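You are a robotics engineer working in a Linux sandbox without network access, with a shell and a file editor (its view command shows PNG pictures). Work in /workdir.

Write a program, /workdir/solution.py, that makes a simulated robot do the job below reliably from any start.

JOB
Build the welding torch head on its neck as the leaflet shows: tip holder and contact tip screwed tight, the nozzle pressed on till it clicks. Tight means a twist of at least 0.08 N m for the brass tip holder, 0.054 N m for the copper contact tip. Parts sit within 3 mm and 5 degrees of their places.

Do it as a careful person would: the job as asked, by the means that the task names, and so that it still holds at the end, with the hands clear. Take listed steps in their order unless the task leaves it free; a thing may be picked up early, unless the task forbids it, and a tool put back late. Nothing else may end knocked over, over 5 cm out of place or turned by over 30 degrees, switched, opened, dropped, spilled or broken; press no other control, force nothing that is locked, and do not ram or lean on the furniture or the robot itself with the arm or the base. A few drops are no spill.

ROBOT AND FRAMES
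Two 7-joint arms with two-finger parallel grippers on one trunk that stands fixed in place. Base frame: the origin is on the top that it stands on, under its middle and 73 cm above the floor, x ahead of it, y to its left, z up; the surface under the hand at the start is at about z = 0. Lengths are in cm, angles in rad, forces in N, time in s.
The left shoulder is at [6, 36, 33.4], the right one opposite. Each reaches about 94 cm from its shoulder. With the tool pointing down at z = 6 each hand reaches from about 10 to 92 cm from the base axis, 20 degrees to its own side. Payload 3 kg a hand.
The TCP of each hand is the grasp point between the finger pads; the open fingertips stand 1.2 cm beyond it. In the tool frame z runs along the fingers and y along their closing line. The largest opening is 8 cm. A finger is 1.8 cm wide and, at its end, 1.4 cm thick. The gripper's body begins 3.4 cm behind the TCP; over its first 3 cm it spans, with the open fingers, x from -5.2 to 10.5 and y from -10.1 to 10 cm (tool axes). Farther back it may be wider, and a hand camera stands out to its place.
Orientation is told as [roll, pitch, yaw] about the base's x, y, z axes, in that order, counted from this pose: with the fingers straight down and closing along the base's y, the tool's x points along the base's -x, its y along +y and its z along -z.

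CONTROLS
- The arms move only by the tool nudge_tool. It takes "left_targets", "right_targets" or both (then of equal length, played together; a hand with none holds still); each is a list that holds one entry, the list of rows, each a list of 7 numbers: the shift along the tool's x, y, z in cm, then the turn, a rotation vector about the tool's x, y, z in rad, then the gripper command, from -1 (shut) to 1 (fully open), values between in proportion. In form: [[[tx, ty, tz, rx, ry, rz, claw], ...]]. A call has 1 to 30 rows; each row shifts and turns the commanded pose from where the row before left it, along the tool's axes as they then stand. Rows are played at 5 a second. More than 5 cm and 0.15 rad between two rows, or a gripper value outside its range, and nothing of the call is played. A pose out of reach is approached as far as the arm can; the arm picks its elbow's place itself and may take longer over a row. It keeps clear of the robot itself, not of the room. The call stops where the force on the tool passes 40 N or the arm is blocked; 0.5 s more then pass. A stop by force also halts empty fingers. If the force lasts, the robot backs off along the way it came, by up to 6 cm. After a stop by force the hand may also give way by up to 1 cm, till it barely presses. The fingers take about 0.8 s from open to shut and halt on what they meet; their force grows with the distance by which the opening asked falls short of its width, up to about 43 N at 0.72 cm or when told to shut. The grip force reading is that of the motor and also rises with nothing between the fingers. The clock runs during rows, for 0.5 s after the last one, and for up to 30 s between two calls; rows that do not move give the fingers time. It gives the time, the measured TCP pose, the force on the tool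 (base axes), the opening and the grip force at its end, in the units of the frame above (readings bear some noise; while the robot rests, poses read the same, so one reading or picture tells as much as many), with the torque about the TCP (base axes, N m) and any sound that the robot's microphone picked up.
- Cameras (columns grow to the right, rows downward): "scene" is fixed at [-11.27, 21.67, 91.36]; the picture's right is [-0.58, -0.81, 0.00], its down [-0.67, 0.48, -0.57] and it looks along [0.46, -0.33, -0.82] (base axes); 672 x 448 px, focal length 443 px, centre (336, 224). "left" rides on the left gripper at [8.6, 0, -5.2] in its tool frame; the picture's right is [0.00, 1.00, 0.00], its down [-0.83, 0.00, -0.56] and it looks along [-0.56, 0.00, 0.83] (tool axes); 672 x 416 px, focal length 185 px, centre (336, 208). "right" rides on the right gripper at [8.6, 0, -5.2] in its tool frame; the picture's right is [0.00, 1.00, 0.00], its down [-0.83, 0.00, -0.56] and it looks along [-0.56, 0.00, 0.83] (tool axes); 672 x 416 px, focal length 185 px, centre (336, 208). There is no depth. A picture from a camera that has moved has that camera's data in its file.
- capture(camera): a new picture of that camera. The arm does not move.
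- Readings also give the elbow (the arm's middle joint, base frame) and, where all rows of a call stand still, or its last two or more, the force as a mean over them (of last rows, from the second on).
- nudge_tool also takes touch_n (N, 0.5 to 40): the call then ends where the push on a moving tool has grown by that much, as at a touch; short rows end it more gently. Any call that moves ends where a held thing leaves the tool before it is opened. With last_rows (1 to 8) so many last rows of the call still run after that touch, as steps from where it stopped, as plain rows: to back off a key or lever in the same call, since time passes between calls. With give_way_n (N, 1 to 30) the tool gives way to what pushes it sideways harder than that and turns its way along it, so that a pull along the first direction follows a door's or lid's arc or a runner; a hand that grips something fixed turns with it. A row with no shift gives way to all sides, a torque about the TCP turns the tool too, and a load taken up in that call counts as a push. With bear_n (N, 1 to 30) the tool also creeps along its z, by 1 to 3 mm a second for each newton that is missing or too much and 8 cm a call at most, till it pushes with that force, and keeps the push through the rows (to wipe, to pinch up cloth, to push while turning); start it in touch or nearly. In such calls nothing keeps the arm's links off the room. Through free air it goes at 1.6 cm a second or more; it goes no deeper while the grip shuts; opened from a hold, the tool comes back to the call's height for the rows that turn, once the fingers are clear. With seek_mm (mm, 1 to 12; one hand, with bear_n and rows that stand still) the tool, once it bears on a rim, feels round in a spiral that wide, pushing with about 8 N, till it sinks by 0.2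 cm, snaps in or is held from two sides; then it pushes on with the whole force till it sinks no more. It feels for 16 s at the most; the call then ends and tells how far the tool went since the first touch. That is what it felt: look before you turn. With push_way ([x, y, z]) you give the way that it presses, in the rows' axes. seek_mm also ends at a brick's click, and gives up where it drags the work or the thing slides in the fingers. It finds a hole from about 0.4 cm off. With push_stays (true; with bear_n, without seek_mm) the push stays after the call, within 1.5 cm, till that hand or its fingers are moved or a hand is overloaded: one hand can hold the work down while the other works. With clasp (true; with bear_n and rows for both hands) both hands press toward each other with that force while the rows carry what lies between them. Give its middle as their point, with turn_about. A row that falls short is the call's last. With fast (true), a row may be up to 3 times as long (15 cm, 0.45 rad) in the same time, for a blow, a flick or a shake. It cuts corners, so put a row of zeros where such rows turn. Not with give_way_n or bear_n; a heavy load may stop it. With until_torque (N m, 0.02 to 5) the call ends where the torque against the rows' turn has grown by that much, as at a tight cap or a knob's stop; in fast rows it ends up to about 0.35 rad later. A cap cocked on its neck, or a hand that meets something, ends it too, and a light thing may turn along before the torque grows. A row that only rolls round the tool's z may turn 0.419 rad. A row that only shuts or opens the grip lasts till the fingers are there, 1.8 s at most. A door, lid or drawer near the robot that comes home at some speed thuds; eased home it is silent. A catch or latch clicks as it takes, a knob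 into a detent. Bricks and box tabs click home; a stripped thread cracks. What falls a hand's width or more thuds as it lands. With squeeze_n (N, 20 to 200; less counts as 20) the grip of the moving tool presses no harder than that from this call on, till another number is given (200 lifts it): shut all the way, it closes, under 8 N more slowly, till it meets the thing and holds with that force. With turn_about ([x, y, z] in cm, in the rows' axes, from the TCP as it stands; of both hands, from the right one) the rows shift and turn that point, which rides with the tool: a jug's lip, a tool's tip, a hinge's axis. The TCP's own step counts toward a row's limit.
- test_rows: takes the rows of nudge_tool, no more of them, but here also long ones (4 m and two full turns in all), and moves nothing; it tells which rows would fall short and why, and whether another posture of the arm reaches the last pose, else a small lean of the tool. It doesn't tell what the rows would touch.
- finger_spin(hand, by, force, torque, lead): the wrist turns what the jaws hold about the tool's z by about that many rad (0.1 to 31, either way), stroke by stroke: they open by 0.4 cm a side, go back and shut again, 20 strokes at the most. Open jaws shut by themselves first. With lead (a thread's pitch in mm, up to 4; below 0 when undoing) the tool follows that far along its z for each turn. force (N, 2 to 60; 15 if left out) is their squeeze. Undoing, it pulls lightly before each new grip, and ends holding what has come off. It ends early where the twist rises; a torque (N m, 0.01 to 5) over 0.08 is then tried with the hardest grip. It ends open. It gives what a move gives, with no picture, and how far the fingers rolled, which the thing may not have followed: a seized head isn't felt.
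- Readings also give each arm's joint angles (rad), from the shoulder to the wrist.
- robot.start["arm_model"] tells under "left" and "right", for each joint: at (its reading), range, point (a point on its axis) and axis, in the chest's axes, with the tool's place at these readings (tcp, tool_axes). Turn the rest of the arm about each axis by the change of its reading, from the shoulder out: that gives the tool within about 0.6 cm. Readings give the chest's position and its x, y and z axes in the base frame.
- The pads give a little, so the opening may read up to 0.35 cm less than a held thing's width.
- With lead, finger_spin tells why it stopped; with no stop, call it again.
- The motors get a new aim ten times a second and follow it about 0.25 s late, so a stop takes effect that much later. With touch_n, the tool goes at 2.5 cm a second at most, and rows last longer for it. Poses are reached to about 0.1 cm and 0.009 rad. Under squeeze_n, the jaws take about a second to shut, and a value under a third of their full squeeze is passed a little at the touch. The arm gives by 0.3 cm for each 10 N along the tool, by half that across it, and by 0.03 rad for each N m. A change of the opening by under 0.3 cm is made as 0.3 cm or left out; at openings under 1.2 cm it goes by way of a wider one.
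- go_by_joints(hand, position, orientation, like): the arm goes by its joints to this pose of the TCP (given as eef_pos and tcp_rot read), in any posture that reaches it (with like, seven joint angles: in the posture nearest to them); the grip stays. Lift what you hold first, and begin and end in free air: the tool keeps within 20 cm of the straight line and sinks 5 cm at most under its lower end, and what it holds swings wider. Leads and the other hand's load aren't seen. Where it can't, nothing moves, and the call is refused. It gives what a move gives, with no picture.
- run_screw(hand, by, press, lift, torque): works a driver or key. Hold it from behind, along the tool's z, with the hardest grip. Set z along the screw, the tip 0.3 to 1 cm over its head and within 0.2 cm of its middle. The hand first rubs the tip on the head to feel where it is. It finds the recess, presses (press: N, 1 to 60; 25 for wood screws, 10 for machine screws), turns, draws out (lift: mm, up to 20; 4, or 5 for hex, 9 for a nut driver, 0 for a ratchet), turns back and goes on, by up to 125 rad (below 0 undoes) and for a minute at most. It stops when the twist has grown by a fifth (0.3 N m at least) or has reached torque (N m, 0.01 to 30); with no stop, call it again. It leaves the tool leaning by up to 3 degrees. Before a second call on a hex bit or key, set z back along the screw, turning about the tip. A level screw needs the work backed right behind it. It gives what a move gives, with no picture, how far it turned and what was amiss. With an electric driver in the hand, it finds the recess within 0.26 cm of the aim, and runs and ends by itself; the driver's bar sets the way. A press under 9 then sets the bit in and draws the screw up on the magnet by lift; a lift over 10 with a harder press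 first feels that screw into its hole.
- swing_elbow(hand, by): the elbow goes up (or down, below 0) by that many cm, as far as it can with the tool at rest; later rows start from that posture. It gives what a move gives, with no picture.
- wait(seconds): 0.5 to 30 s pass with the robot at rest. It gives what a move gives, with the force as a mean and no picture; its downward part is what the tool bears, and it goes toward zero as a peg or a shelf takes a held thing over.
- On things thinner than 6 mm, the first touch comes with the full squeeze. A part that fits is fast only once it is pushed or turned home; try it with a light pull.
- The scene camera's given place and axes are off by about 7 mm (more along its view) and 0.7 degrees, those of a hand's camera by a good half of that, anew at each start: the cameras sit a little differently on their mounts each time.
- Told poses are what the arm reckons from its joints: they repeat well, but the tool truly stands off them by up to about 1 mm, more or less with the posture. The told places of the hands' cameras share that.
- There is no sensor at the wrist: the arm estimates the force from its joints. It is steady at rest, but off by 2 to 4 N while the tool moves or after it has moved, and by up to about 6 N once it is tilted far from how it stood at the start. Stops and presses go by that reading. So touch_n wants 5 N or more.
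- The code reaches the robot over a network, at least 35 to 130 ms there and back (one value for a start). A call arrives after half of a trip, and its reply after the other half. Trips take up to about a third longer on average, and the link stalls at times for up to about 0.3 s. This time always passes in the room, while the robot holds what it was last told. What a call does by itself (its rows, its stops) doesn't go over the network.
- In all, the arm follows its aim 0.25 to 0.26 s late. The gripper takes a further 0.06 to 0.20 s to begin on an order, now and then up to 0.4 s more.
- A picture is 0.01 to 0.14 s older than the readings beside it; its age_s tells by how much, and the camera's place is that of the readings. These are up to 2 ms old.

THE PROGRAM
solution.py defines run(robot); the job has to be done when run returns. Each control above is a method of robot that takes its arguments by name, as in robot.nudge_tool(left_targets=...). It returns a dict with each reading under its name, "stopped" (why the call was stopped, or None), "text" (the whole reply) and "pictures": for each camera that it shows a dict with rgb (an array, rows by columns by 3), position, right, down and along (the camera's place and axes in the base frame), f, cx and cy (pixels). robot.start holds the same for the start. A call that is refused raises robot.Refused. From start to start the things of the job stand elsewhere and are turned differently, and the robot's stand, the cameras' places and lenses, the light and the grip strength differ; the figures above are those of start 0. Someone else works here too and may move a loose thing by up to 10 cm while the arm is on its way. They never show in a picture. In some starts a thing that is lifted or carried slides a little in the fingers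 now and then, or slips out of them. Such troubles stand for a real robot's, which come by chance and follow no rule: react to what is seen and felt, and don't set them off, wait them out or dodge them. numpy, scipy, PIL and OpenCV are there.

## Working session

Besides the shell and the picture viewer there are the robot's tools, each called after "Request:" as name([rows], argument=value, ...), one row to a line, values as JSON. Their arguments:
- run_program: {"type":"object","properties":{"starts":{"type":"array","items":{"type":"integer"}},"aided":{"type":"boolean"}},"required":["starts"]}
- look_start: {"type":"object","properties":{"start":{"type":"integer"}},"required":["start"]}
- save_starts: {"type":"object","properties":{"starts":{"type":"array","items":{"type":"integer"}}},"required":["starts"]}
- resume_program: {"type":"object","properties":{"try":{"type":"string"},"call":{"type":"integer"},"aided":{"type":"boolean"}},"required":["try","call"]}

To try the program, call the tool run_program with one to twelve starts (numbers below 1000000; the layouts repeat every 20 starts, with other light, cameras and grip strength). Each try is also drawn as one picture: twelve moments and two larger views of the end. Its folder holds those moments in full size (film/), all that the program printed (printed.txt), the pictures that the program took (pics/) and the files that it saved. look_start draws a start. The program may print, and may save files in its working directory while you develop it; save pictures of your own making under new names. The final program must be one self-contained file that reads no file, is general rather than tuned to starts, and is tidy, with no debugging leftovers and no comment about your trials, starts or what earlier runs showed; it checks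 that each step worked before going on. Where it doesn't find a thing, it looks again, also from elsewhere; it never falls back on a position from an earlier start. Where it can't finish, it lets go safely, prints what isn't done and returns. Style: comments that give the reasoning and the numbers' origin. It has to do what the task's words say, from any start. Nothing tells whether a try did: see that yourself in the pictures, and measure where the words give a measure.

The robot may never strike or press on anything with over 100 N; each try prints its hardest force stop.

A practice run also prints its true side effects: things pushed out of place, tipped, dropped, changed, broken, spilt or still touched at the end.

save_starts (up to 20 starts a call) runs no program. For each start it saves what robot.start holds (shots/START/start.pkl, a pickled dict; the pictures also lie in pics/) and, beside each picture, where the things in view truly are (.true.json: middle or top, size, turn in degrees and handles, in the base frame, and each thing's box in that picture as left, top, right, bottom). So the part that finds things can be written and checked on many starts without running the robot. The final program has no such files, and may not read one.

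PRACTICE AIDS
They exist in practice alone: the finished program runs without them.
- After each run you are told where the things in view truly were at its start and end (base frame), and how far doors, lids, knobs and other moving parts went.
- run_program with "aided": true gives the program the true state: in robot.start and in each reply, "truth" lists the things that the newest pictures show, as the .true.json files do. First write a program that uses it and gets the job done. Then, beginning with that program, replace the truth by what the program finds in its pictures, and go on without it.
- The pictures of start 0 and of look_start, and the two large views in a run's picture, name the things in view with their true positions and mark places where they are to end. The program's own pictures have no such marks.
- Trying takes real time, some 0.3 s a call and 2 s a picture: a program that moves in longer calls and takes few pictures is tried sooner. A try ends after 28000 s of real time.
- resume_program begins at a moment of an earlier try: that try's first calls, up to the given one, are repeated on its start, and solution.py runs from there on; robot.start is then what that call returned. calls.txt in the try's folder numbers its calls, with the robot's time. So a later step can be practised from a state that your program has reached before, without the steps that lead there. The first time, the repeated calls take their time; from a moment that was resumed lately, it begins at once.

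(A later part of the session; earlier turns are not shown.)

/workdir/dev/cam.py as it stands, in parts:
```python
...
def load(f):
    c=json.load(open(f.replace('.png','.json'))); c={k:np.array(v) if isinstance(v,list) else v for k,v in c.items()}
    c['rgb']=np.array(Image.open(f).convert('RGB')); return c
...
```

```bash
cd /workdir; cat src/45_room.py
```

```text
# ---------------------------------------------------------------- the bench and what stands on it

CELL = 0.2  # cm to a cell of the maps
BENCH = np.stack(np.meshgrid(np.arange(-4, 66, CELL), np.arange(-50, 50, CELL), [0.0], indexing="ij"), -1)[:, :, 0]
# The neck's stand as boxes round the neck's foot, y toward the gas pipe: plate, post, clamp, pipe.
STAND = np.array([((-3.5, -3.9, 0), (3.5, 8.4, 0.7)), ((-2, -3.1, 0), (2, -1.2, 3.2)),
                  ((-1.65, -3.05, 0), (1.65, 1.9, 5.05)), ((-0.8, 1.9, 0), (0.8, 8.2, 3.4))])
RACK = np.array([(-2, -2.5, 0), (2, 2.5, 1.2)])
SLEEVE = Shape("neck's sleeve", None, [(0, 1.24), (0.45, 1.24), (0.45, 0.98), (1.95, 0.98)], (0, 0), 5.05)
# The leaflet stands like an easel, 42 cm wide and 26.5 cm high; its face leans back by this much.
LEAN = 0.58
WALL = 66.0  # the hands stay short of this; the wall behind the bench is some 70 cm ahead


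def top_view(view, z):
    """A picture redrawn on the level plane at height z, and where that plane is in sight."""
    points = BENCH + z * UP
    return sample(view.rgb, view.project(points)), view.sees(points)


def agreed(maps):
    """The mean of (values, in sight) maps over the views; nil where fewer than two see a place."""
    count = sum(seen.astype(int) for _, seen in maps)
    return (sum(values * seen for values, seen in maps) / np.maximum(count, 1) * (count >= 2)).astype(np.float32)


def peaks(values, blur, count):
    """The bench places of a map's highest peaks, after a blur of so many cm."""
    values = cv2.GaussianBlur(values, (0, 0), blur / CELL)
    tops = (values == ndimage.maximum_filter(values, int(4 * blur / CELL))) & (values > 0.15 * values.max())
    return BENCH[tops][np.argsort(-values[tops])[:count]]


def grid(*spans):
    """All combinations of the values along each axis."""
    return np.stack(np.meshgrid(*spans, indexing="ij"), -1).reshape(-1, len(spans))


def box_surface(low, high, spacing):
    """Points on the faces of a box."""
    points = grid(*[np.linspace(a, b, int((b - a) / spacing) + 2) for a, b in zip(low, high)])
    return points[np.any(np.isclose(points, low) | np.isclose(points, high), 1)]


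def balls(points, radius):
    return np.column_stack([points, np.broadcast_to(radius, len(points))])


def extent(p, R, boxes):
    """The lowest and the highest coordinates of a hand's boxes in the base frame."""
    middles, halves = p + boxes.mean(1) @ R.T, (boxes[:, 1] - boxes[:, 0]) / 2 @ np.abs(R.T)
    return (middles - halves).min(0), (middles + halves).max(0)


def clearance(p, R, boxes, obstacles):
    """How far a hand's boxes are from the balls, the wall and, fingers apart, the bench."""
    local = R.T @ (obstacles[:, :3] - p).T
    gaps = np.maximum(np.maximum(boxes[:, 0, :, None] - local, local - boxes[:, 1, :, None]), 0)
    nearest = np.min(np.sqrt(np.sum(gaps ** 2, 1).min(0)) - obstacles[:, 3], initial=99)
    low, high = extent(p, R, boxes[2:9])
    return min(nearest, low[2] - 0.3, WALL - high[0])


def balls_of(solid, margin=0.1):
    """A solid as rings of small balls."""
    shape = solid.shape
    s, angle = grid(np.linspace(0.01, shape.length - 0.01, int(shape.length / 0.4) + 2), np.arange(12) * np.pi / 6).T
    u, v = across(solid.axis)
    out = np.outer(np.cos(angle), u) + np.outer(np.sin(angle), v)
    return balls(solid.point(s) + np.interp(s - shape.length / 2, shape.s, shape.r)[:, None] * out, margin)


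def find_rectangle(views, box, coloured):
    """The best match, from 0 to 1, of a box's top to a colour, with its middle and its yaw."""
    values = agreed([(coloured(rgb), seen) for rgb, seen in (top_view(view, box[1, 2]) for view in views)])
    cells, matches = grid(*[np.arange(-45, 46) * CELL] * 2, [0.0]), []
    for yaw in np.radians(np.arange(0, 180, 2)):
        outside = np.max((np.abs(cells @ turn(yaw * UP)) - (box[1] - box[0]) / 2)[:, :2], 1).reshape(91, 91)
        # The colour just inside the edge and not just outside; the middle may be covered.
        weights = np.float32(-outside * np.exp(-(outside / 0.8) ** 2))
        match = cv2.filter2D(values, -1, weights / weights[weights > 0].sum())
        matches.append((match.max(), BENCH.reshape(-1, 3)[match.argmax()], yaw))
    return max(matches, key=lambda match: match[0])


def find_rack(views):
    """The middle and axes of the empty rack for contact tips, or None."""
    match, middle, yaw = find_rectangle(
        views, RACK, lambda rgb: np.clip(np.minimum(warmth(rgb), 0.1 - warmth(rgb)) / 0.025, 0, 1))
    return (middle, turn(yaw * UP)) if match > 0.45 else None


def find_stand(views):
    """The neck and the axes of its stand, or None. The neck is near one end of the blue plate."""
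    low, high = STAND[0]
    _, middle, yaw = find_rectangle(views, STAND[0], lambda rgb: np.clip(-warmth(rgb) / 0.12, 0, 1))
    found = []
    for axes in (turn(yaw * UP), turn((yaw + np.pi) * UP)):
        guess = Solid(NECK, middle - axes @ [0, (low[1] + high[1]) / 2, 0] + 8.0 * UP, UP)
        found.append((*search([guess], views, grid(*[np.arange(-0.8, 0.81, 0.1)] * 2, [0.0]))[0], axes))
    score, neck, axes = max(found, key=lambda entry: entry[0])
    return (refine(neck, views, np.eye(3), [0.2, 0.2] + [1e-3] * 4)[0], axes) if score > 0.4 else None


def find_leaflet(views, neck):
    """A point on the foot of the leaflet's face, and axes with x level into it, or None.

    Only on the true face does its print look alike from all places."""
    details = []
    for view in views:
        grey = view.rgb.mean(2)
        detail = cv2.GaussianBlur(grey, (0, 0), 1.5) - cv2.GaussianBlur(grey, (0, 0), 5)
        details.append(np.pad((np.tanh(detail / 10) * view.unscreened())[1:-1, 1:-1], 1))
    face = grid(np.arange(1, 20, 0.5), np.arange(-8, 13, 0.5)) @ [[LEAN, 0, 1], [0, 1, 0]]
    feet = np.r_[neck.at[:2], 0] + np.outer(np.arange(4, 30, 0.25), heading(0))
    matches = []
    for yaw in np.radians(np.arange(-21, 21.1, 1.5)):
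        points = feet[:, None] + face @ turn(yaw * UP).T
        seen = np.array([sample(detail, view.project(points)) for view, detail in zip(views, details)])
        energy = np.sum(seen ** 2, (0, 2))
        likeness = (np.sum(seen.sum(0) ** 2, 1) - energy) / (energy + 0.1 * len(face))
        matches.append((likeness.max(), feet[likeness.argmax()], turn(yaw * UP)))
    likeness, foot, axes = max(matches, key=lambda match: match[0])
    return (foot, axes) if likeness > 0.9 else None


def find_clutter(views, known):
    """The map's cells under other work: broad dark or coloured patches that are not `known`."""
    odd = agreed([((np.ptp(rgb, axis=2) > 0.26 * rgb.max(2)) | (rgb.mean(2) < 64), seen)
                  for rgb, seen in (top_view(view, 0.5) for view in views)])
    disc = cv2.getStructuringElement(cv2.MORPH_ELLIPSE, (21, 21))  # wider than any part or tape
    broad = cv2.morphologyEx(np.uint8((odd > 0.45) & ~known), cv2.MORPH_OPEN, disc)
    return ndimage.binary_fill_holes(cv2.morphologyEx(broad, cv2.MORPH_CLOSE, disc, iterations=2))


def resting_poses(shape, place):
    """The ways a part can rest on the bench at a place: on either end, or on its side."""
    steps = 36 if shape.length > 5 else 24
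    axes = [UP, -UP] + [heading(2 * np.pi * i / steps) for i in range(steps)]
    if shape.reversible:
        axes = axes[:1] + axes[2:2 + steps // 2]
    return [Solid(shape, place + UP * (shape.length / 2 if axis[2] else shape.radius), axis) for axis in axes]


def cells_at(values, points):
    return ndimage.map_coordinates(np.float32(values), (points - BENCH[0, 0]).reshape(-1, 3).T[:2] / CELL, order=1)


def standing_out(solid, values):
    """How much higher a map is on a part than a little way outside it."""
    inside = solid.at + 0.8 * (balls_of(solid)[:, :3] - solid.at)
    rim = np.array([heading(angle) for angle in np.arange(12) * np.pi / 6]) * (solid.shape.radius + 1.1)
    outside = solid.point([0.2, solid.shape.length - 0.2])[:, None] + rim
    return np.clip(cells_at(values, inside).mean() - max(np.percentile(cells_at(values, outside), 70), 0), 0, 1)


def find_part(shape, views, allowed):
    """Where a part may lie, as (score, solid): at the patches of its finish, the pose whose
    outline fits best. The true part scores 0.6 to 0.9."""
    values = agreed([(shape.finish.shows(rgb), seen)
                     for rgb, seen in (top_view(view, shape.radius + 0.3) for view in views)])
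    blur, found = (shape.radius + shape.length / 2) / 3, []
    # Less the surroundings' share, so that large things of the same finish don't count.
    for place in peaks((values - cv2.GaussianBlur(values, (0, 0), 3 * blur / CELL)) * allowed, blur, 5):
        seeing = sorted((view for view in views if view.sees(place + UP)),
                        key=lambda view: np.linalg.norm(view.at - place))
        span = np.linspace(-1, 1, 13) * (0.15 * shape.length + 0.4)
        ranked = search(resting_poses(shape, place), seeing[:3], grid(span, span, [0.0, 0.7]), blur=1.5)
        fitted = [refine(solid, seeing, np.eye(3), [0.3, 0.3, 0.2, 0.1, 0.1, 0.15])[0] for _, solid in ranked[:4]]
        score, solid = search(fitted, seeing)[0]
        found.append((score * (0.4 + 0.6 * standing_out(solid, values)), solid))
    return found


class Room:
    """What the hands must keep clear of, as small balls, and what blocks the cameras' sight."""

    def __init__(self):
        self.neck = None
        self.loose = {}  # where each part that is still to be fitted was last seen
        self.built = []  # the parts on the neck
        self.doubted = {shape: [] for shape in PARTS}  # places where a closer look didn't show it

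    def survey(self, views, shoulders):
        """Find the things that stay; false if the neck or the leaflet doesn't show."""
        stand = find_stand(views)
        leaflet = stand and find_leaflet(views, stand[0])
        if not leaflet:
            return False
        (self.neck, axes), (foot, facing) = stand, leaflet
        base = np.r_[self.neck.at[:2], 0]
        # The neighbours' leaflets stand in a row with this one, so the board is taken as endless.
        board = frame(facing @ [LEAN, 0, 1], facing[:, 0])
        self.stand, self.board = (base, axes), (foot, board, np.array([[(-0.5, -70, -1), (1, 70, 31)]]))
        ahead = (BENCH - foot) @ facing[:, 0] < -0.5
        on_stand = np.all(np.abs(((BENCH - base) @ axes - STAND[0].mean(0))[..., :2]) < [5, 8], -1)
        clutter = find_clutter(views, on_stand | ~ahead)
        self.open_bench = ahead & ~ndimage.binary_dilation(clutter, np.ones((3, 3)), 12)
        for shoulder in shoulders:  # the arms' feet
            self.open_bench &= np.linalg.norm((BENCH - shoulder + [2, 0, 0])[..., :2], axis=-1) > 13
        cells = BENCH[::5, ::5][clutter[::5, ::5]]
        # The radii are margins for how well each was found. Other work stands up to 7 cm high.
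        things = [balls(base + box_surface(*box, 0.4) @ axes.T, 0.05) for box in STAND]
        things += [balls_of(self.on_neck(SLEEVE)), balls_of(self.on_neck(NECK)),
                   balls(foot + grid([0.0], np.arange(-45, 45.0), np.arange(0, 32.0)) @ board.T, 0.7)]
        things += [balls(cells + z * UP, 0.7) for z in (1, 3, 5, 7)]
        rack = find_rack(views)
        if rack:
            self.open_bench &= np.any(np.abs((BENCH - rack[0]) @ rack[1]) > RACK[1] + 0.3, -1)
            things.append(balls(rack[0] + box_surface(*RACK, 0.6) @ rack[1].T, 0.3))
        self.fixed = np.vstack(things)
        return True

    def locate(self, shapes, views):
        """Look for loose parts; the ones most easily told go first, and then claim their places."""
        allowed = self.open_bench.copy()
        for shape in (DIFFUSER, HOLDER, TIP, NOZZLE, RING):
            if shape in shapes:
                found = [(score - 0.15 * sum(np.linalg.norm(solid.at - at) < 1.5 for at in self.doubted[shape]), solid)
                         for score, solid in find_part(shape, views, allowed)]
                self.found=found
                score, solid = max(found, key=lambda pair: pair[0], default=(0, None))
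                if score > 0.45:
                    self.loose[shape] = solid
            if shape in self.loose:
                spine = self.loose[shape].point(np.linspace(0, shape.length, 9))
                allowed &= np.linalg.norm((BENCH[:, :, None] - spine)[..., :2], axis=-1).min(2) > shape.radius + 0.3

    def on_neck(self, shape, neck=None):
        """A shape at its seat."""
        return Solid(shape, np.r_[(neck or self.neck).at[:2], shape.seat + shape.length / 2], UP)

    @property
    def top(self):
        return max(shape.seat + shape.length for shape in [NECK] + self.built)

    def screens(self):
        if not self.neck:
            return []
        column = [(-0.7, -0.7, 0), (0.7, 0.7, max(shape.seat + shape.length for shape in [SLEEVE] + self.built))]
        return [(*self.stand, np.r_[STAND[1:], [column]]), self.board]

    def obstacles(self, near, but=None):
        """The balls within a hand's size of a place, less those of one part."""
        solids = [self.on_neck(shape) for shape in self.built] + list(self.loose.values())
        found = np.vstack([self.fixed] + [balls_of(solid, 0.15) for solid in solids if solid.shape is not but])
        return found[np.linalg.norm(found[:, :3] - near, axis=1) < 32]

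    def clearance(self, p, R, opening, held=None):
        """How far a hand at this pose, with what it holds, is from touching anything."""
        boxes = gripper_boxes(opening)
        if held:
            half = np.abs(held.axis) * held.shape.length / 2 + held.shape.radius
            boxes = np.r_[boxes, [(held.at - half, held.at + half)]]
        if not self.neck:  # till the survey, all that is known is that the leaflets stand far out
            return min(WALL - extent(p, R, boxes)[1][0], p[2] - (27 if p[0] > 40 else 15))
        return clearance(p, R, boxes, self.obstacles(p, held and held.shape))
```

```bash
cd /workdir; cat src/50_arm.py src/55_grasps.py; cat dev/s1.py dev/tap.py dev/lib.py
```

```text
# ---------------------------------------------------------------- moving an arm

class Trouble(Exception):
    """A step went wrong, in a way that a fresh attempt may mend."""


TRAVEL_Z = 21.0  # over the finished head (13.3) with 5 cm of nozzle out of the fingers
HIGH_Z = 35.0    # over the leaflets (26.5), also where a move by joints sinks its 5 cm
# At rest the hand is high out to its own side, and the shoulder's housing, which stands out
# along the second joint's axis, is turned away from the work.
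REST = np.array([-1.75, 0.1, 1.3, 1.9, -0.1, 1.28, -0.5])


class Arm:
    """One arm with its gripper and camera."""

    def __init__(self, cell, hand):
        self.cell, self.hand = cell, hand
        self.joints = Joints(cell.robot.start, hand)
        self.side = np.sign(self.joints.shoulder[1])
        self.claw = 1.0
        self.mount = np.zeros(6)
        self.resting = False
        self.held = None  # the Solid between the fingers, in the tool frame

    def read(self, name):
        return np.array(self.cell.reply[f"{self.hand}_{name}"], float)

    @property
    def p(self):
        return self.read("eef_pos")

    @property
    def R(self):
        return Rotation.from_euler("xyz", self.read("tcp_rot")).as_matrix() @ TOOL_DOWN

    @property
    def opening(self):
        return float(self.read("opening"))

    def call(self, control, **arguments):
        """Run a control, keep its readings, and return why it stopped, if it did."""
        self.resting = False
        self.cell.reply = getattr(self.cell.robot, control)(**arguments)
        return self.cell.reply["stopped"]

    def play(self, rows, **options):
        for i in range(0, len(rows), 30):
            chunk = [[*map(float, row), self.claw] for row in rows[i:i + 30]]
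            stopped = self.call("nudge_tool", **{f"{self.hand}_targets": [chunk]}, **options)
            if stopped:
                return stopped
        return None

    def rows(self, p, R, step):
        """Rows of equal length along the straight line to a pose."""
        shift, twist = p - self.p, rotvec_of(self.R.T @ R)
        n = int(np.ceil(max(np.linalg.norm(shift) / step, np.linalg.norm(twist) / 0.12, 1)))
        return [np.r_[shift @ self.R @ turn(twist * i / n), twist] / n for i in range(n)]

    def move(self, p, R=None, **options):
        """Go straight to a pose through free air; three still rows let the arm settle."""
        R = self.R if R is None else R
        stopped = self.play(self.rows(p, R, 3.0) + [np.zeros(6)] * 3, **options)
        self.check_hold()
        if stopped or np.linalg.norm(self.p - p) > 0.4 or angle_between(self.R, R) > 0.04:
            raise Trouble(f"the {self.hand} hand did not get where it was sent")

    def feel(self, p, R=None, force=7.0):
        """Go slowly toward a pose until something pushes back; true if it did.

        The force estimate wanders by up to 4 N on the move, so 7 N is a sure touch."""
        R = self.R if R is None else R
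        return bool(self.play(self.rows(p, R, 0.3) + [np.zeros(6)] * 2, touch_n=force))

    def rise(self, z):
        if self.p[2] < z - 1:
            self.move(np.r_[self.p[:2], z])

    def jump(self, p, R, postures):
        """Go by joints in the first of these postures whose way is clear; true if there was one."""
        now = self.read("joint angles")
        for q in postures:
            way = self.joints.forward(now + np.linspace(0, 1, 17)[:, None] * (q - now))[:2]
            room = [self.cell.room.clearance(*pose, self.opening, self.held) for pose in zip(*way)]
            if min(room) < min(2.0, room[0] - 0.3, room[-1] - 0.3):
                continue
            try:
                stopped = self.call("go_by_joints", hand=self.hand, position=p.tolist(), like=q.tolist(),
                                    orientation=Rotation.from_matrix(R @ TOOL_DOWN).as_euler("xyz").tolist())
            except self.cell.robot.Refused:
                continue
            self.check_hold()
            if stopped:
                raise Trouble(f"the {self.hand} arm was stopped on its way")
            return True
        return False

    def postures(self, p, R):
        return self.joints.postures(p, R, self.read("joint angles"))

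    def travel(self, p, R, then=None):
        """Go up, across and down to a pose, in a posture that also suits the pose `then`."""
        if np.linalg.norm(self.p - p) < 6 and angle_between(self.R, R) < 0.5:
            return self.move(p, R)
        for z in (TRAVEL_Z, HIGH_Z):
            over = np.r_[p[:2], max(p[2], z)]
            self.rise(z)
            postures = self.postures(over, R)
            if postures:
                suits = self.joints.solve(*(then or (p, R)), np.array(postures), None)[1]
                if self.jump(over, R, [q for q, good in zip(postures, suits) if good]):
                    break
        else:
            self.move(over, R)
        self.move(p, R)

    def rest(self):
        """Out of the other arm's way and out of its pictures."""
        if not self.resting:
            (p,), (R,), _, _ = self.joints.forward(REST[None])
            self.rise(TRAVEL_Z)
            if not self.jump(p, R, [REST]):
                self.rise(HIGH_Z)
                if not self.jump(p, R, [REST]):
                    self.move(p, R)
            self.resting = True

    def set_opening(self, width):
        self.claw = float(np.clip(width / 4 - 1, -1, 1))
        self.play([np.zeros(6)])

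    def shut(self, force):
        self.claw = -1.0
        self.play([np.zeros(6)], squeeze_n=force)

    def check_hold(self):
        """Shut fingers close further once the part has left them."""
        if self.held and self.opening < 0.5:
            name, self.held = self.held.shape.name, None
            raise Trouble(f"the {name} slipped out of the fingers")

    def picture(self):
        return self.cell.robot.capture(camera=self.hand)["pictures"][self.hand]

    def look(self):
        """A picture from the settled arm, with the camera placed by its own calibration."""
        at, axes = mounted(self.mount)
        return View(self.picture(), self.p + self.R @ at, self.R @ axes, (self.p, self.R, self.opening))


# ---------------------------------------------------------------- choosing a grasp

class Grasp(NamedTuple):
    """A pose and an opening for the fingers, and what it is good for: "fit" (the part can go
    straight onto the neck), "pass" (to the other hand), "shift" (to a free place on the bench),
    "topple" (the part stands on its head) or "rake" (one finger draws it out of a corner)."""
    purpose: str
    p: np.ndarray
    R: np.ndarray
    opening: float
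    cost: float


FINGER_GAP = 0.13  # under the fingertips, which reach 1.2 cm beyond the TCP and are 1.8 cm wide
RAKE_WAY = 7.0


def standing(solid):
    return abs(solid.axis[2]) > 0.85


def grasps_from_above(solid):
    shape, upright = solid.shape, solid.axis[2] > 0
    height = shape.top_grip if upright else shape.length - shape.top_grip
    for yaw in np.radians(np.arange(0, 360, 15)):
        yield Grasp("fit" if upright else "topple", solid.point(height),
                    frame(-solid.axis * np.sign(solid.axis[2]), -heading(yaw)), 2 * shape.radius + 1.4, 0.0)


def side_grasp(solid, purpose, height, opening, skew=0.0, pitch=0.0, cost=0.0):
    """Over the point that far up a lying part. Without skew, the camera is at its bottom end."""
    over = unit(UP - solid.axis * solid.axis[2])
    R = turn(skew * over) @ frame(-over, -solid.axis) @ turn([0, pitch, 0])
    reach = 1.2 * np.cos(pitch) + 0.9 * abs(np.sin(pitch))
    p = solid.point(height) + over * max(reach + FINGER_GAP - solid.shape.radius, 0)
    sunk = FINGER_GAP - extent(p, R, gripper_boxes(opening)[:2])[0][2]
    return Grasp(purpose, p + UP * max(sunk, 0), R, opening, cost)


def passing_grasps(solid):
    for lying in (solid, solid.flipped())[:1 + solid.shape.reversible]:
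        for spare, cost in ((1.6, 0.0), (1.0, 0.5)):
            yield side_grasp(lying, "pass", solid.shape.low_grip, 2 * solid.shape.radius + spare, cost=cost)


def shifting_grasps(solid):
    """Any hold on a lying part. One that is askew turns the part as the fingers close."""
    length, width = solid.shape.length, 2 * solid.shape.radius
    for pitch, flip in grid(np.radians([0, -10, 10, -20, 20, 30, 40]), [0, np.pi]):
        for share, skew in grid([0.5, 0.3, 0.7, 0.15, 0.85], np.radians([0, -12, 12, -24, 24])):
            yield side_grasp(solid, "shift", share * length, width + 1.0 + 2.2 * abs(skew), skew + flip, pitch,
                             abs(pitch) + 2 * abs(skew) + 2 * abs(share - 0.5))
        if length < 4:  # end to end
            yield side_grasp(solid, "shift", length / 2, length + 1.0, np.pi / 2 + flip, pitch, abs(pitch) + 0.7)


def raking_grasps(solid):
    """Wide open, with one finger just behind the part; the hand then moves the other one's way."""
    for pitch, skew in grid(np.radians([0, -10, 10, 20]), np.radians(np.arange(0, 360, 10))):
        behind_part = solid.shape.radius + solid.shape.length / 2 * abs(np.sin(skew)) + 0.3
        for share, side in grid([0.5, 0.75, 0.25], [-1, 1]):
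            grasp = side_grasp(solid, "rake", share * solid.shape.length, 8.0, skew, pitch,
                               abs(pitch) + abs(np.sin(skew)) + 2 * abs(share - 0.5))
            yield grasp._replace(p=grasp.p + side * (4 - behind_part) * grasp.R[:, 1])


def rake_way(solid, grasp):
    along = unit(grasp.R[:, 1] * [1, 1, 0])
    return RAKE_WAY * along * np.sign((grasp.p - solid.at) @ along)


def clear_grasps(solid, room):
    """Grasps at which the hand touches nothing else: the most useful kind first, and within a
    kind the easiest and roomiest."""
    obstacles = room.obstacles(solid.at, solid.shape)
    for kind in [grasps_from_above] if standing(solid) else [passing_grasps, shifting_grasps, raking_grasps]:
        rated = []
        for grasp in kind(solid):
            way = np.linspace(0, rake_way(solid, grasp), 8) if grasp.purpose == "rake" else np.zeros((1, 3))
            gap = 1.5
            for step in way:
                gap = min(gap, clearance(grasp.p + step, grasp.R, gripper_boxes(grasp.opening), obstacles))
                if gap < 0.05:
                    break
            else:
                rated.append(grasp._replace(cost=grasp.cost - gap))
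        yield from sorted(rated, key=lambda grasp: grasp.cost)
class NoRoom:
    def clearance(s,p,R,o,h): return p[2]-27 if p[0]>32 else p[2]-15
class Cell: pass
def run(robot):
    c=Cell(); c.robot=robot; c.reply=robot.start; c.room=NoRoom()
    arms=[Arm(c,h) for h in ('left','right')]
    for a in arms: a.rise(HIGH_Z)
    for a in arms: a.rest()
    for a in arms:
        s=a.side
        R=frame([-0.56,0,-0.83],np.array([-1.,0,0]))
        a.travel(np.array([24,-10*s,30.]),R)
        for w in (1.2,4,8): a.set_opening(w); a.picture()
        a.move(np.array([41,4*s,30.]),R); a.picture(); a.move(np.array([38,16*s,30.]),down(0)); a.picture()
        a.rise(HIGH_Z); a.rest()


# ---- development only: records every call
import pickle as _pk, time as _tm, traceback as _tb
np.set_printoptions(precision=3, suppress=True, linewidth=200)
def log(*a):
    with open('log.txt','a') as f: print(*a,file=f)
class _Tap:
    def __init__(s,r): s._r=r; s.start=r.start; s.Refused=r.Refused; s.rec=[]
    def __getattr__(s,n):
        def f(**k):
            short={a:(b if 'targets' not in a else '%d rows'%len(b[0])) for a,b in k.items() if a not in('like','orientation','position','hand','camera')}
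            try: r=getattr(s._r,n)(**k)
            except s.Refused as e:
                s.rec.append((n,k,('refused',str(e)))); log('#%d'%len(s.rec),n,'REFUSED',np.round(k.get('position',0),1),e); raise
            c=dict(r); c['pictures']={a:dict(b,rgb=cv2.imencode('.png',b['rgb'])[1]) for a,b in r.get('pictures',{}).items()}
            s.rec.append((n,k,c))
            h=k.get('hand') or k.get('camera') or ('left' if 'left_targets' in k else 'right')
            if n=='capture': log('#%d'%len(s.rec),'capture',h,' '.join('%s %s/%s'%(t['name'].split()[-1],t['centre'],t.get('tilt')) for t in r.get('truth',[]) if t['name'].split()[-1] in('ring','holder','diffuser','tip','nozzle')))
            elif n=='test_rows': log('#%d'%len(s.rec),n,r['text'][:150])
            else: log('#%d'%len(s.rec),n[:5],h,'t',r['t'],'p',r[h+'_eef_pos'],r[h+'_tcp_rot'],'op',r[h+'_opening'],'F',r[h+'_wrist_force'],short,(r['stopped'] or '')[:110],r.get('heard',''),r.get('fingers rolled',''))
            return r
        return f
_run=run
def run(robot):
    t=_Tap(robot)
    try: _run(t)
    finally: _pk.dump((robot.start,t.rec),open('rec.pkl','wb'))
import glob,pickle,sys
for _f in sorted(glob.glob('/workdir/src/*.py')): exec(compile(open(_f).read(),_f,'exec'))
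np.set_printoptions(precision=3,suppress=True,linewidth=170)
def loadlog(f,cal=None):
    L=pickle.load(open(f,'rb')); E={}
    for h in ('left','right'):
        P=[(c,c['open']) for c in L if c['hand']==h and c['tag']=='cal']
        if P: E[h],q=calibrate(P); print(h,E[h],round(q,2))
        elif cal: E[h]=cal[h]
    for c in L:
        if c['hand'] in E:
            p,R=c['tool']; a,A=mounted(E[c['hand']]); c['view']=View(c,p+R@a,R@A)
    return L,E
def rect(v,P,axis,w,lo,hi,S=150):
    """rectify onto plane through axis facing camera, with grid"""
    P=np.array(P,float); axis=unit(np.array(axis,float)); e=unit(np.cross(axis,v.at-P))
    xs=np.arange(-w,w,1/S)+.5/S; zs=np.arange(hi,lo,-1/S)-.5/S
    X=P+xs[None,:,None]*e+zs[:,None,None]*axis
    im=cv2.remap(v.rgb,(v.project(X)-.5).astype(np.float32),None,cv2.INTER_CUBIC)
    for x in np.arange(-int(w*2)/2,w,.5):
        for z in np.arange(np.ceil(lo*2)/2,hi,.5):
            cv2.circle(im,(int((x+w)*S),int((hi-z)*S)),2 if (x%1==0 and z%1==0) else 1,(255,0,0),-1)
    for z in np.arange(np.ceil(lo),hi): cv2.putText(im,'%g'%z,(2,int((hi-z)*S)+4),0,.45,(255,255,0),1)
    return im
def hcat(ims):
    H=max(i.shape[0] for i in ims); return np.hstack([np.pad(i,((0,H-i.shape[0]),(0,4),(0,0))) for i in ims])
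def vcat(ims):
    W=max(i.shape[1] for i in ims); return np.vstack([np.pad(i,((0,4),(0,W-i.shape[1]),(0,0))) for i in ims])
def show(im,f='/workdir/pics/v.png'): cv2.imwrite(f,im[...,::-1])
def zoom(v,P,size=4,n=400,up=(0,0,1)):
    P=np.asarray(P,float); a=unit(P-v.at); r=unit(np.cross(a,up)); d=np.cross(a,r)
    g=(np.arange(n)+.5-n/2)/n*size; X=P+g[None,:,None]*r+g[:,None,None]*d
    return cv2.remap(v.rgb,(v.project(X)-.5).astype(np.float32),None,cv2.INTER_CUBIC)
def plane(v,O,ex,ey,xr,yr,S=40,grid=1):
    xs=np.arange(xr[0],xr[1],1/S)+.5/S; ys=np.arange(yr[0],yr[1],1/S)+.5/S
    X=np.array(O,float)+xs[None,:,None]*np.array(ex)+ys[:,None,None]*np.array(ey)
    im=cv2.remap(v.rgb,(v.project(X)-.5).astype(np.float32),None,cv2.INTER_CUBIC)
    if grid:
      for x in np.arange(np.ceil(xr[0]),xr[1],grid):
        for y in np.arange(np.ceil(yr[0]),yr[1],grid):
            cv2.circle(im,(int((x-xr[0])*S),int((y-yr[0])*S)),3 if (x%5==0 and y%5==0) else 1,(255,255,0) if x==0 or y==0 else (255,0,0),-1)
    return im
def loadrec(run,cal=None):
    """views of a tapped run: list of dicts with n (call number), hand, view, truth"""
    start,rec=pickle.load(open(f'/workdir/runs/{run}/rec.pkl','rb')); last=start; L=[]
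    for i,(n,k,r) in enumerate(rec):
        if isinstance(r,tuple) or n=='test_rows': continue
        if n=='capture':
            h=k['camera']; c=dict(r['pictures'][h]); c['rgb']=cv2.imdecode(c['rgb'],1); c['hand']=h; c['n']=i+1; c['truth']=r.get('truth',[])
            if h!='scene':
                c['tool']=(np.array(last[h+'_eef_pos']),Rotation.from_euler('xyz',last[h+'_tcp_rot']).as_matrix()@TOOL_DOWN); c['open']=last[h+'_opening']
            L.append(c)
        else: last=r
    E={}
    for h in ('left','right'):
        P=[(c,c['open']) for c in L if c['hand']==h][:4]
        if cal: E[h]=cal[h]
        elif P: E[h],q=calibrate(P); E[h+'q']=round(q,2)
    for c in L:
        if c['hand'] in E:
            p,R=c['tool']; a,A=mounted(E[c['hand']]); c['view']=View(c,p+R@a,R@A,[(p,R,gripper_boxes(c['open'])[:5])])
    return L,E
def tru(c,name):
    for t in c['truth']:
        if t['name'].endswith(name): return t
def gains(L):
    G={}
    for c in L:
        if 'view' not in c: continue
        h=c['hand']
        if h not in G: G[h]=128/np.median(c['rgb'][100:260,150:520].reshape(-1,3),0)
        v=c['view']; c['view']=View(c,v.at,v.axes,[(*c['tool'],gripper_boxes(c['open'])[:5])],G[h])
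    return G
def u8(im): return np.clip(im,0,255).astype(np.uint8)
def overlay(v,solids,P=None,size=5,n=250,text=''):
    P=solids[0].at if P is None else np.asarray(P,float)
    u=v.project(P); d=max((P-v.at)@v.axes[:,2],1); w=size*v.f/d; s=n/w
    M=np.array([[s,0,n/2-s*(u[0]-.5)-.5],[0,s,n/2-s*(u[1]-.5)-.5]])
    im=u8(cv2.warpAffine(v.rgb,M,(n,n),flags=cv2.INTER_CUBIC))
    for so,col in zip(solids,((0,255,0),(255,0,255),(0,255,255),(255,255,0))):
        pts=so.edges(v)[0]
        for q in (v.project(pts)-u)*s+n/2-.5: cv2.circle(im,(int(q[0]*8),int(q[1]*8)),8,col,-1,cv2.LINE_AA,3)
    for i,t in enumerate(text.split('\n')): cv2.putText(im,t,(2,12+13*i),0,.4,(255,255,0),1)
    return im
def tiles(ims,n): return vcat([hcat(ims[i:i+n]) for i in range(0,len(ims),n)])
```

```bash
cd /workdir; cat dev/t8.py dev/t11.py dev/layouts.py; echo; cat dev/base.py dev/p1.py; ls runs; ls /tmp/room_* 2>/dev/null; python3 -c "
import json;print(json.dumps(json.load(open('shots/12/'+[f for f in __import__('os').listdir('shots/12') if 'true' in f][0])))[:2500])" 2>&1 | head -30; ls shots/12 shots/12/pics
```

```text
exec(open('/workdir/dev/lib.py').read())
import time
sys.path.insert(0,'dev'); from layouts import layout
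ims=[]
for run in sys.argv[1:]:
    L,E=loadrec(run); gains(L); V=[L[i]['view'] for i in ((2,3,4,7,8,9) if run[:3]=='024' else (2,3,6,7))]
    s=int(run.split('start')[1]); T=layout(s%20)
    for c in L:
        for t in c['truth']: T[t['name']]=t
    st=pickle.load(open(f'runs/{run}/rec.pkl','rb'))[0]; J=[Joints(st,h) for h in('left','right')]
    room=Room(); import types; ok=room.survey(V,[j.shoulder for j in J]); print(run,ok)
    if not ok: continue
    for v in V: v.screens+=room.screens()
    for sh in (DIFFUSER,HOLDER,TIP,NOZZLE,RING):
        t=time.time(); room.locate([sh],V); F=sorted(room.found,key=lambda f:-f[0]); tr=[x for n,x in T.items() if n.endswith(sh.name)][0]
        print('  %-15s'%sh.name,tr['centre'],(F[0][1].at-tr['centre']).round(1),F[0][1].axis.round(2),' '.join(('%.2f'%q)+('*' if np.linalg.norm(f.at-tr['centre'])<1 else '') for q,f in F[:3]),'%.0fs'%(time.time()-t))
    pickle.dump((room.__dict__|{'found':0,'doubted':0,'neck':room.neck.at,'loose':{k.name:(v.at,v.axis) for k,v in room.loose.items()}}),open(f'/tmp/room_{s}.pkl','wb'))
exec(open('/workdir/dev/lib.py').read())
import time,collections
st=pickle.load(open('shots/0/start.pkl','rb')); J={h:Joints(st,h) for h in('left','right')}
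for s in map(int,sys.argv[1:]):
    d=pickle.load(open(f'/tmp/room_{s}.pkl','rb')); room=Room(); room.__dict__.update(d); room.neck=Solid(NECK,d['neck'],UP)
    room.loose={sh:Solid(sh,*d['loose'][sh.name]) for sh in PARTS}
    for sh in PARTS:
        so=room.loose[sh]
        if standing(so): so=so._replace(axis=UP)
        for so in ([so] if standing(so) else [so,so.flipped()]):
            t=time.time(); out=None
            for k,g in enumerate(clear_grasps(so,room)):
                H=[h for h in J if J[h].postures(g.p,g.R,REST)]
                if H: out=(g.purpose,k,H,round(g.cost,2),g.p.round(1),np.degrees(Rotation.from_matrix(g.R@TOOL_DOWN).as_euler('xyz')).round()); break
            if not out or out[0] not in('fit','pass') or out[3]>-1: print(s,sh.name,so.axis.round(2),out,'%.1fs'%(time.time()-t))
        room.loose.pop(sh); room.built.append(sh)
import json,glob,numpy as np
def layout(s):
    T={}
    for f in glob.glob(f'/workdir/shots/{s}/pics/*.true.json')+glob.glob(f'/workdir/shots/{s}/*.true.json'):
        d=json.load(open(f))
        d=d if isinstance(d,list) else d.get('things',d)
        for t in d: T.setdefault(t['name'],t)
    return T
if __name__=='__main__':
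    T=layout(0); print(json.dumps(T['brass tip holder'])); print(json.dumps(T['torch head leaflet']))
    for s in range(20):
        T=layout(s); o=f'{s:2d}'
        for n,k in (('contact tip rack','rack'),('insulator ring','ring'),('gas diffuser','dif'),('brass tip holder','hol'),('copper contact tip','tip'),('gas nozzle','noz'),('torch head leaflet','leaf'),('pink parts pad','pad')):
            t=T.get(n)
            if t is None: o+=f' {k} -'; continue
            c=[v for kk,v in t.items() if kk in('middle','center','centre','pos','position')]
            c=c[0] if c else None
            o+=f' {k} {c[0]:.1f},{c[1]:.1f}' if c else str(t)
            if k in('hol','tip','noz','leaf'): o+='/%s'%[round(v) for kk,v in t.items() if 'yaw' in kk or 'turn' in kk]
        print(o)

import numpy as np, cv2, time, pickle
from scipy.spatial.transform import Rotation as Rot
def log(*a):
    with open('log.txt','a') as f: print(*a,file=f)
R0=np.diag([-1.,1,-1])
def pose_of(r,h):
    return np.array(r[h+'_eef_pos'],float), Rot.from_euler('xyz',r[h+'_tcp_rot']).as_matrix()@R0
def rpy(R): return Rot.from_matrix(R@R0).as_euler('xyz')
def Rm(roll=0,pitch=0,yaw=0): return Rot.from_euler('xyz',[roll,pitch,yaw]).as_matrix()@R0
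class B:
    def __init__(s,robot):
        s.robot=robot; s.views=[]; s.r=robot.start; s.claw={'left':1.,'right':1.}
    def pose(s,h): return pose_of(s.r,h)
    def rows(s,h,p1,R1,claw,step=4.5,ang=0.14):
        p,R=s.pose(h)
        rv=Rot.from_matrix(R.T@R1).as_rotvec()
        n=int(max(1,np.ceil(np.linalg.norm(p1-p)/step),np.ceil(np.linalg.norm(rv)/ang)))
        out=[]
        for i in range(n):
            Ri=R@Rot.from_rotvec(rv*i/n).as_matrix()
            out.append([*map(float,Ri.T@(p1-p)/n),*map(float,rv/n),float(claw)])
        return out
    def go(s,h,p1,R1=None,claw=None,step=4.5,ang=0.14,still=3,**k):
        if R1 is None: R1=s.pose(h)[1]
        if claw is not None: s.claw[h]=claw
        p1=np.array(p1,float)
        rows=s.rows(h,p1,R1,s.claw[h],step,ang)+[[0,0,0,0,0,0,float(s.claw[h])]]*still
        for i in range(0,len(rows),30):
            s.r=s.robot.nudge_tool(**{h+'_targets':[rows[i:i+30]]},**k)
            if s.r['stopped']: break
        p,R=s.pose(h)
        log('go',h,np.round(p1,2),'err',np.round(p-p1,2),np.round(Rot.from_matrix(R@R1.T).as_rotvec(),3),s.r['stopped'],'F',s.r[h+'_wrist_force'],'q',s.r[h+'_joint angles'],'t',s.r['t'])
        return s.r
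    def cap(s,c,tag=None):
        r=s.robot.capture(camera=c); v=dict(r['pictures'][c]); v['hand']=c; v['truth']=r.get('truth'); v['tag']=tag
        if c!='scene': v['tool']=s.pose(c); v['open']=s.r[c+'_opening']; v['q']=s.r[c+'_joint angles']
        s.views.append(v); return r
    def save(s): pickle.dump(s.views,open('log.pkl','wb'))
    def park(s,h):
        sg=1 if h=='left' else -1
        p,R=s.pose(h); s.go(h,[p[0],p[1],max(p[2],34)],R,still=0); s.go(h,[36,sg*58,40],Rm(yaw=0.3*sg),still=0)
    def jump(s,h,p,R):
        K=Kin(MODEL[0],h)
        q=K.best(np.array(p,float),R,np.array(s.r[h+'_joint angles']))
        s.r=s.robot.go_by_joints(hand=h,position=[float(x) for x in p],orientation=[float(x) for x in rpy(R)],like=[float(x) for x in q])
        p1,R1=s.pose(h)
        log('jump',h,np.round(p,2),'err',np.round(p1-p,2),np.round(Rot.from_matrix(R1@R.T).as_rotvec(),3),s.r['stopped'],'ik',np.round(q,2),'q',s.r[h+'_joint angles'],'t',s.r['t'])
    def grip(s,h,c,**k):
        s.claw[h]=c
        s.r=s.robot.nudge_tool(**{h+'_targets':[[[0,0,0,0,0,0,c]]]},**k)
        log('grip',h,c,'open',s.r[h+'_opening'],'gf',s.r[h+'_finger_force'],'F',s.r[h+'_wrist_force'],s.r['stopped'])
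def frame(z,x):
    z=np.array(z,float); z/=np.linalg.norm(z); x=np.array(x,float); x=x-z*(x@z); x/=np.linalg.norm(x)
    return np.c_[x,np.cross(z,x),z]
def truth(r,name):
    for t in r.get('truth',[]):
        if name in t['name']: return t
MODEL=[{'chest position': [0.01, 0.0, 33.39], 'chest axes': [[1.0, -0.0002, 0.0], [0.0002, 1.0, 0.0], [0.0, 0.0, 1.0]], 'arm_model': {'left': {'at': [-0.01815, -0.60528, -0.01222, 2.6063, -0.00733, 1.14179, -0.02461], 'range': [[-2.86234, 2.86234], [-1.72788, 1.72788], [-2.86234, 2.86234], [0.10472, 3.03687], [-2.86234, 2.86234], [-0.57596, 3.12414], [-3.64774, 2.07694]], 'point': [[6.0, 36.0, 0.0], [6.0, 36.0, 0.0], [-11.98, 35.68, 25.99], [-5.2, 35.9, 30.68], [33.13, 36.92, 22.16], [33.13, 36.92, 22.16], [41.91, 37.13, 11.45]], 'axis': [[0.0, 0.0, -1.0], [-0.0181, 0.9998, 0.0], [0.569, 0.0103, -0.8223], [-0.0281, 0.9996, -0.007], [-0.9086, -0.0227, 0.4171], [-0.0251, 0.9997, -0.0004], [0.0012, 0.0004, 1.0]], 'slides': [False, False, False, False, False, False, False], 'tcp': [41.9, 37.13, 1.45], 'tool_axes': [[-1.0, -0.0005, 0.0012], [-0.0005, 1.0, -0.0004], [-0.0012, -0.0004, -1.0]]}, 'right': {'at': [0.50178, 0.23754, 0.08849, 1.78303, -0.02251, 1.12137, 0.5969], 'range': [[-2.86234, 2.86234], [-1.72788, 1.72788], [-2.86234, 2.86234], [0.10472, 3.03687], [-2.86234, 2.86234], [-0.57596, 3.12414], [-3.64774, 2.07694]], 'point': [[6.0, -36.0, 0.0], [6.0, -36.0, 0.0], [12.52, -32.42, 30.72], [19.17, -27.94, 28.78], [50.83, -6.62, 19.56], [50.83, -6.62, 19.56], [58.11, -1.66, 8.86]], 'axis': [[0.0, 0.0, 1.0], [-0.4809, 0.8768, 0.0], [0.2063, 0.1131, 0.9719], [-0.5544, 0.832, 0.0208], [0.7448, 0.5071, -0.4338], [-0.5626, 0.8267, 0.0005], [0.0003, 0.0008, -1.0]], 'slides': [False, False, False, False, False, False, False], 'tcp': [58.11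, -1.65, -1.14], 'tool_axes': [[-1.0, -0.0007, -0.0003], [-0.0007, 1.0, 0.0008], [0.0003, 0.0008, -1.0]]}}}]
def run(robot):
    b=B(robot); MODEL[0]=robot.start if 'arm_model' in robot.start else MODEL[0]
    try: job(robot,b)
    finally: b.save()
def W(w): return w/4-1
def hd(a): return np.array([np.cos(a),np.sin(a),0.])
def tr(b,c,*names):
    r=b.cap(c,'tr')
    for n in names:
        t=truth(r,n); log('  truth',n,t and (t['centre'],t.get('yaw'),t.get('tilt')))
    return r
def job(robot,b):
    N=np.array([37,12,0.]); Z=np.array([0,0,1.])
    b.park('left'); h='right'
    p,R=b.pose(h); b.go(h,[p[0],p[1],34],still=0); b.go(h,[30,-5,30],Rm()); b.jump(h,[26,5,22],Rm(yaw=0.5))
    b.cap(h,'cal'); b.grip(h,0); b.cap(h,'cal'); b.grip(h,-0.7); b.cap(h,'cal'); b.grip(h,1)
    c=np.array([34.7,23.9,0]); R=Rm(yaw=1.5)
    b.jump(h,c+Z*18,R); b.go(h,c+Z*5,claw=W(4)); b.cap(h,'ring'); b.go(h,c+Z*1.4); b.cap(h,'ring')
    b.grip(h,-1,squeeze_n=20); b.go(h,c+Z*16); b.cap(h,'held')
    b.go(h,N+Z*16,Rm(yaw=0.5)); b.go(h,N+Z*10.9); b.cap(h,'held')
    r=b.go(h,N+Z*8.3,touch_n=6,step=0.3,still=0); log(r['text']); tr(b,h,'ring')
    b.grip(h,W(3.5)); b.go(h,N+Z*12); tr(b,h,'ring')
    b.go(h,N+Z*20)
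    # holder
    a=np.radians(-123); c=np.array([24.4,22.4,0]); g=c-hd(a)*(1.3-0.38); R=Rm(yaw=a)
    b.jump(h,g+Z*18,R); b.go(h,g+Z*5,claw=W(3.5)); b.cap(h,'holder'); b.go(h,g+Z*1.35); b.cap(h,'holder')
    b.grip(h,-1,squeeze_n=25); b.go(h,g+Z*18); b.cap(h,'heldA')
    H=np.array([32,0,22.]); RA=frame([0,1,-1],[0,-1,-1]); RB=frame([0,-1,-1],[0,1,-1])
    b.jump(h,H,RA); b.go(h,H,RA); b.cap(h,'heldA')
    G=H+RA@[-2.3,0,0.65]
    l='left'; b.jump(l,[34,24,30],Rm()); b.cap(l,'cal'); b.grip(l,0); b.cap(l,'cal'); b.grip(l,-0.7); b.cap(l,'cal'); b.grip(l,W(3.5))
    b.jump(l,G-RB[:,2]*12,RB)
    for d in (6,3,0):
        b.go(l,G-RB[:,2]*d,RB); tr(b,l,'holder')
    b.cap(h,'heldA')
    b.grip(l,-1,squeeze_n=25); b.cap(l,'both'); b.grip(h,W(3.5)); b.cap(l,'heldB')
    b.go(h,H-RA[:,2]*3); b.cap(h,'other'); b.go(h,H-RA[:,2]*10); tr(b,l,'holder'); b.go(h,[34,-40,36],still=0)
    b.jump(l,N+Z*20,Rm(yaw=-0.5)); b.go(l,N+Z*12.2); tr(b,l,'holder','ring')
002_start1
003_start1
004_start10
005_start10
006_start10
007_start10
007_start11
007_start16
007_start18
007_start3
008_start1
009_start1
010_start10
011_start10
012_start10
013_start10
014_start10
015_start10
016_start10
017_start10
018_start10
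019_start10
020_start10
021_start10
022_start20
022_start25
023_start43
023_start45
023_start49
023_start50
023_start52
023_start55
023_start59
024_start60
024_start62
024_start64
024_start66
024_start68
024_start72
024_start75
024_start77
/tmp/room_45.pkl
/tmp/room_49.pkl
/tmp/room_52.pkl
/tmp/room_60.pkl
/tmp/room_62.pkl
/tmp/room_66.pkl
/tmp/room_72.pkl
/tmp/room_75.pkl
/tmp/room_77.pkl
Traceback (most recent call last):
  File "<string>", line 2, in <module>
    import json;print(json.dumps(json.load(open('shots/12/'+[f for f in __import__('os').listdir('shots/12') if 'true' in f][0])))[:2500])
                                                            ~~~~~~~~~~~~~~~~~~~~~~~~~~~~~~~~~~~~~~~~~~~~~~~~~~~~~~~~~~~~~~~~^^^
IndexError: list index out of range
shots/12:
pics
start.pkl

shots/12/pics:
000_left.json
000_left.png
000_left.true.json
000_right.json
000_right.png
000_right.true.json
000_scene.json
000_scene.png
000_scene.true.json
```

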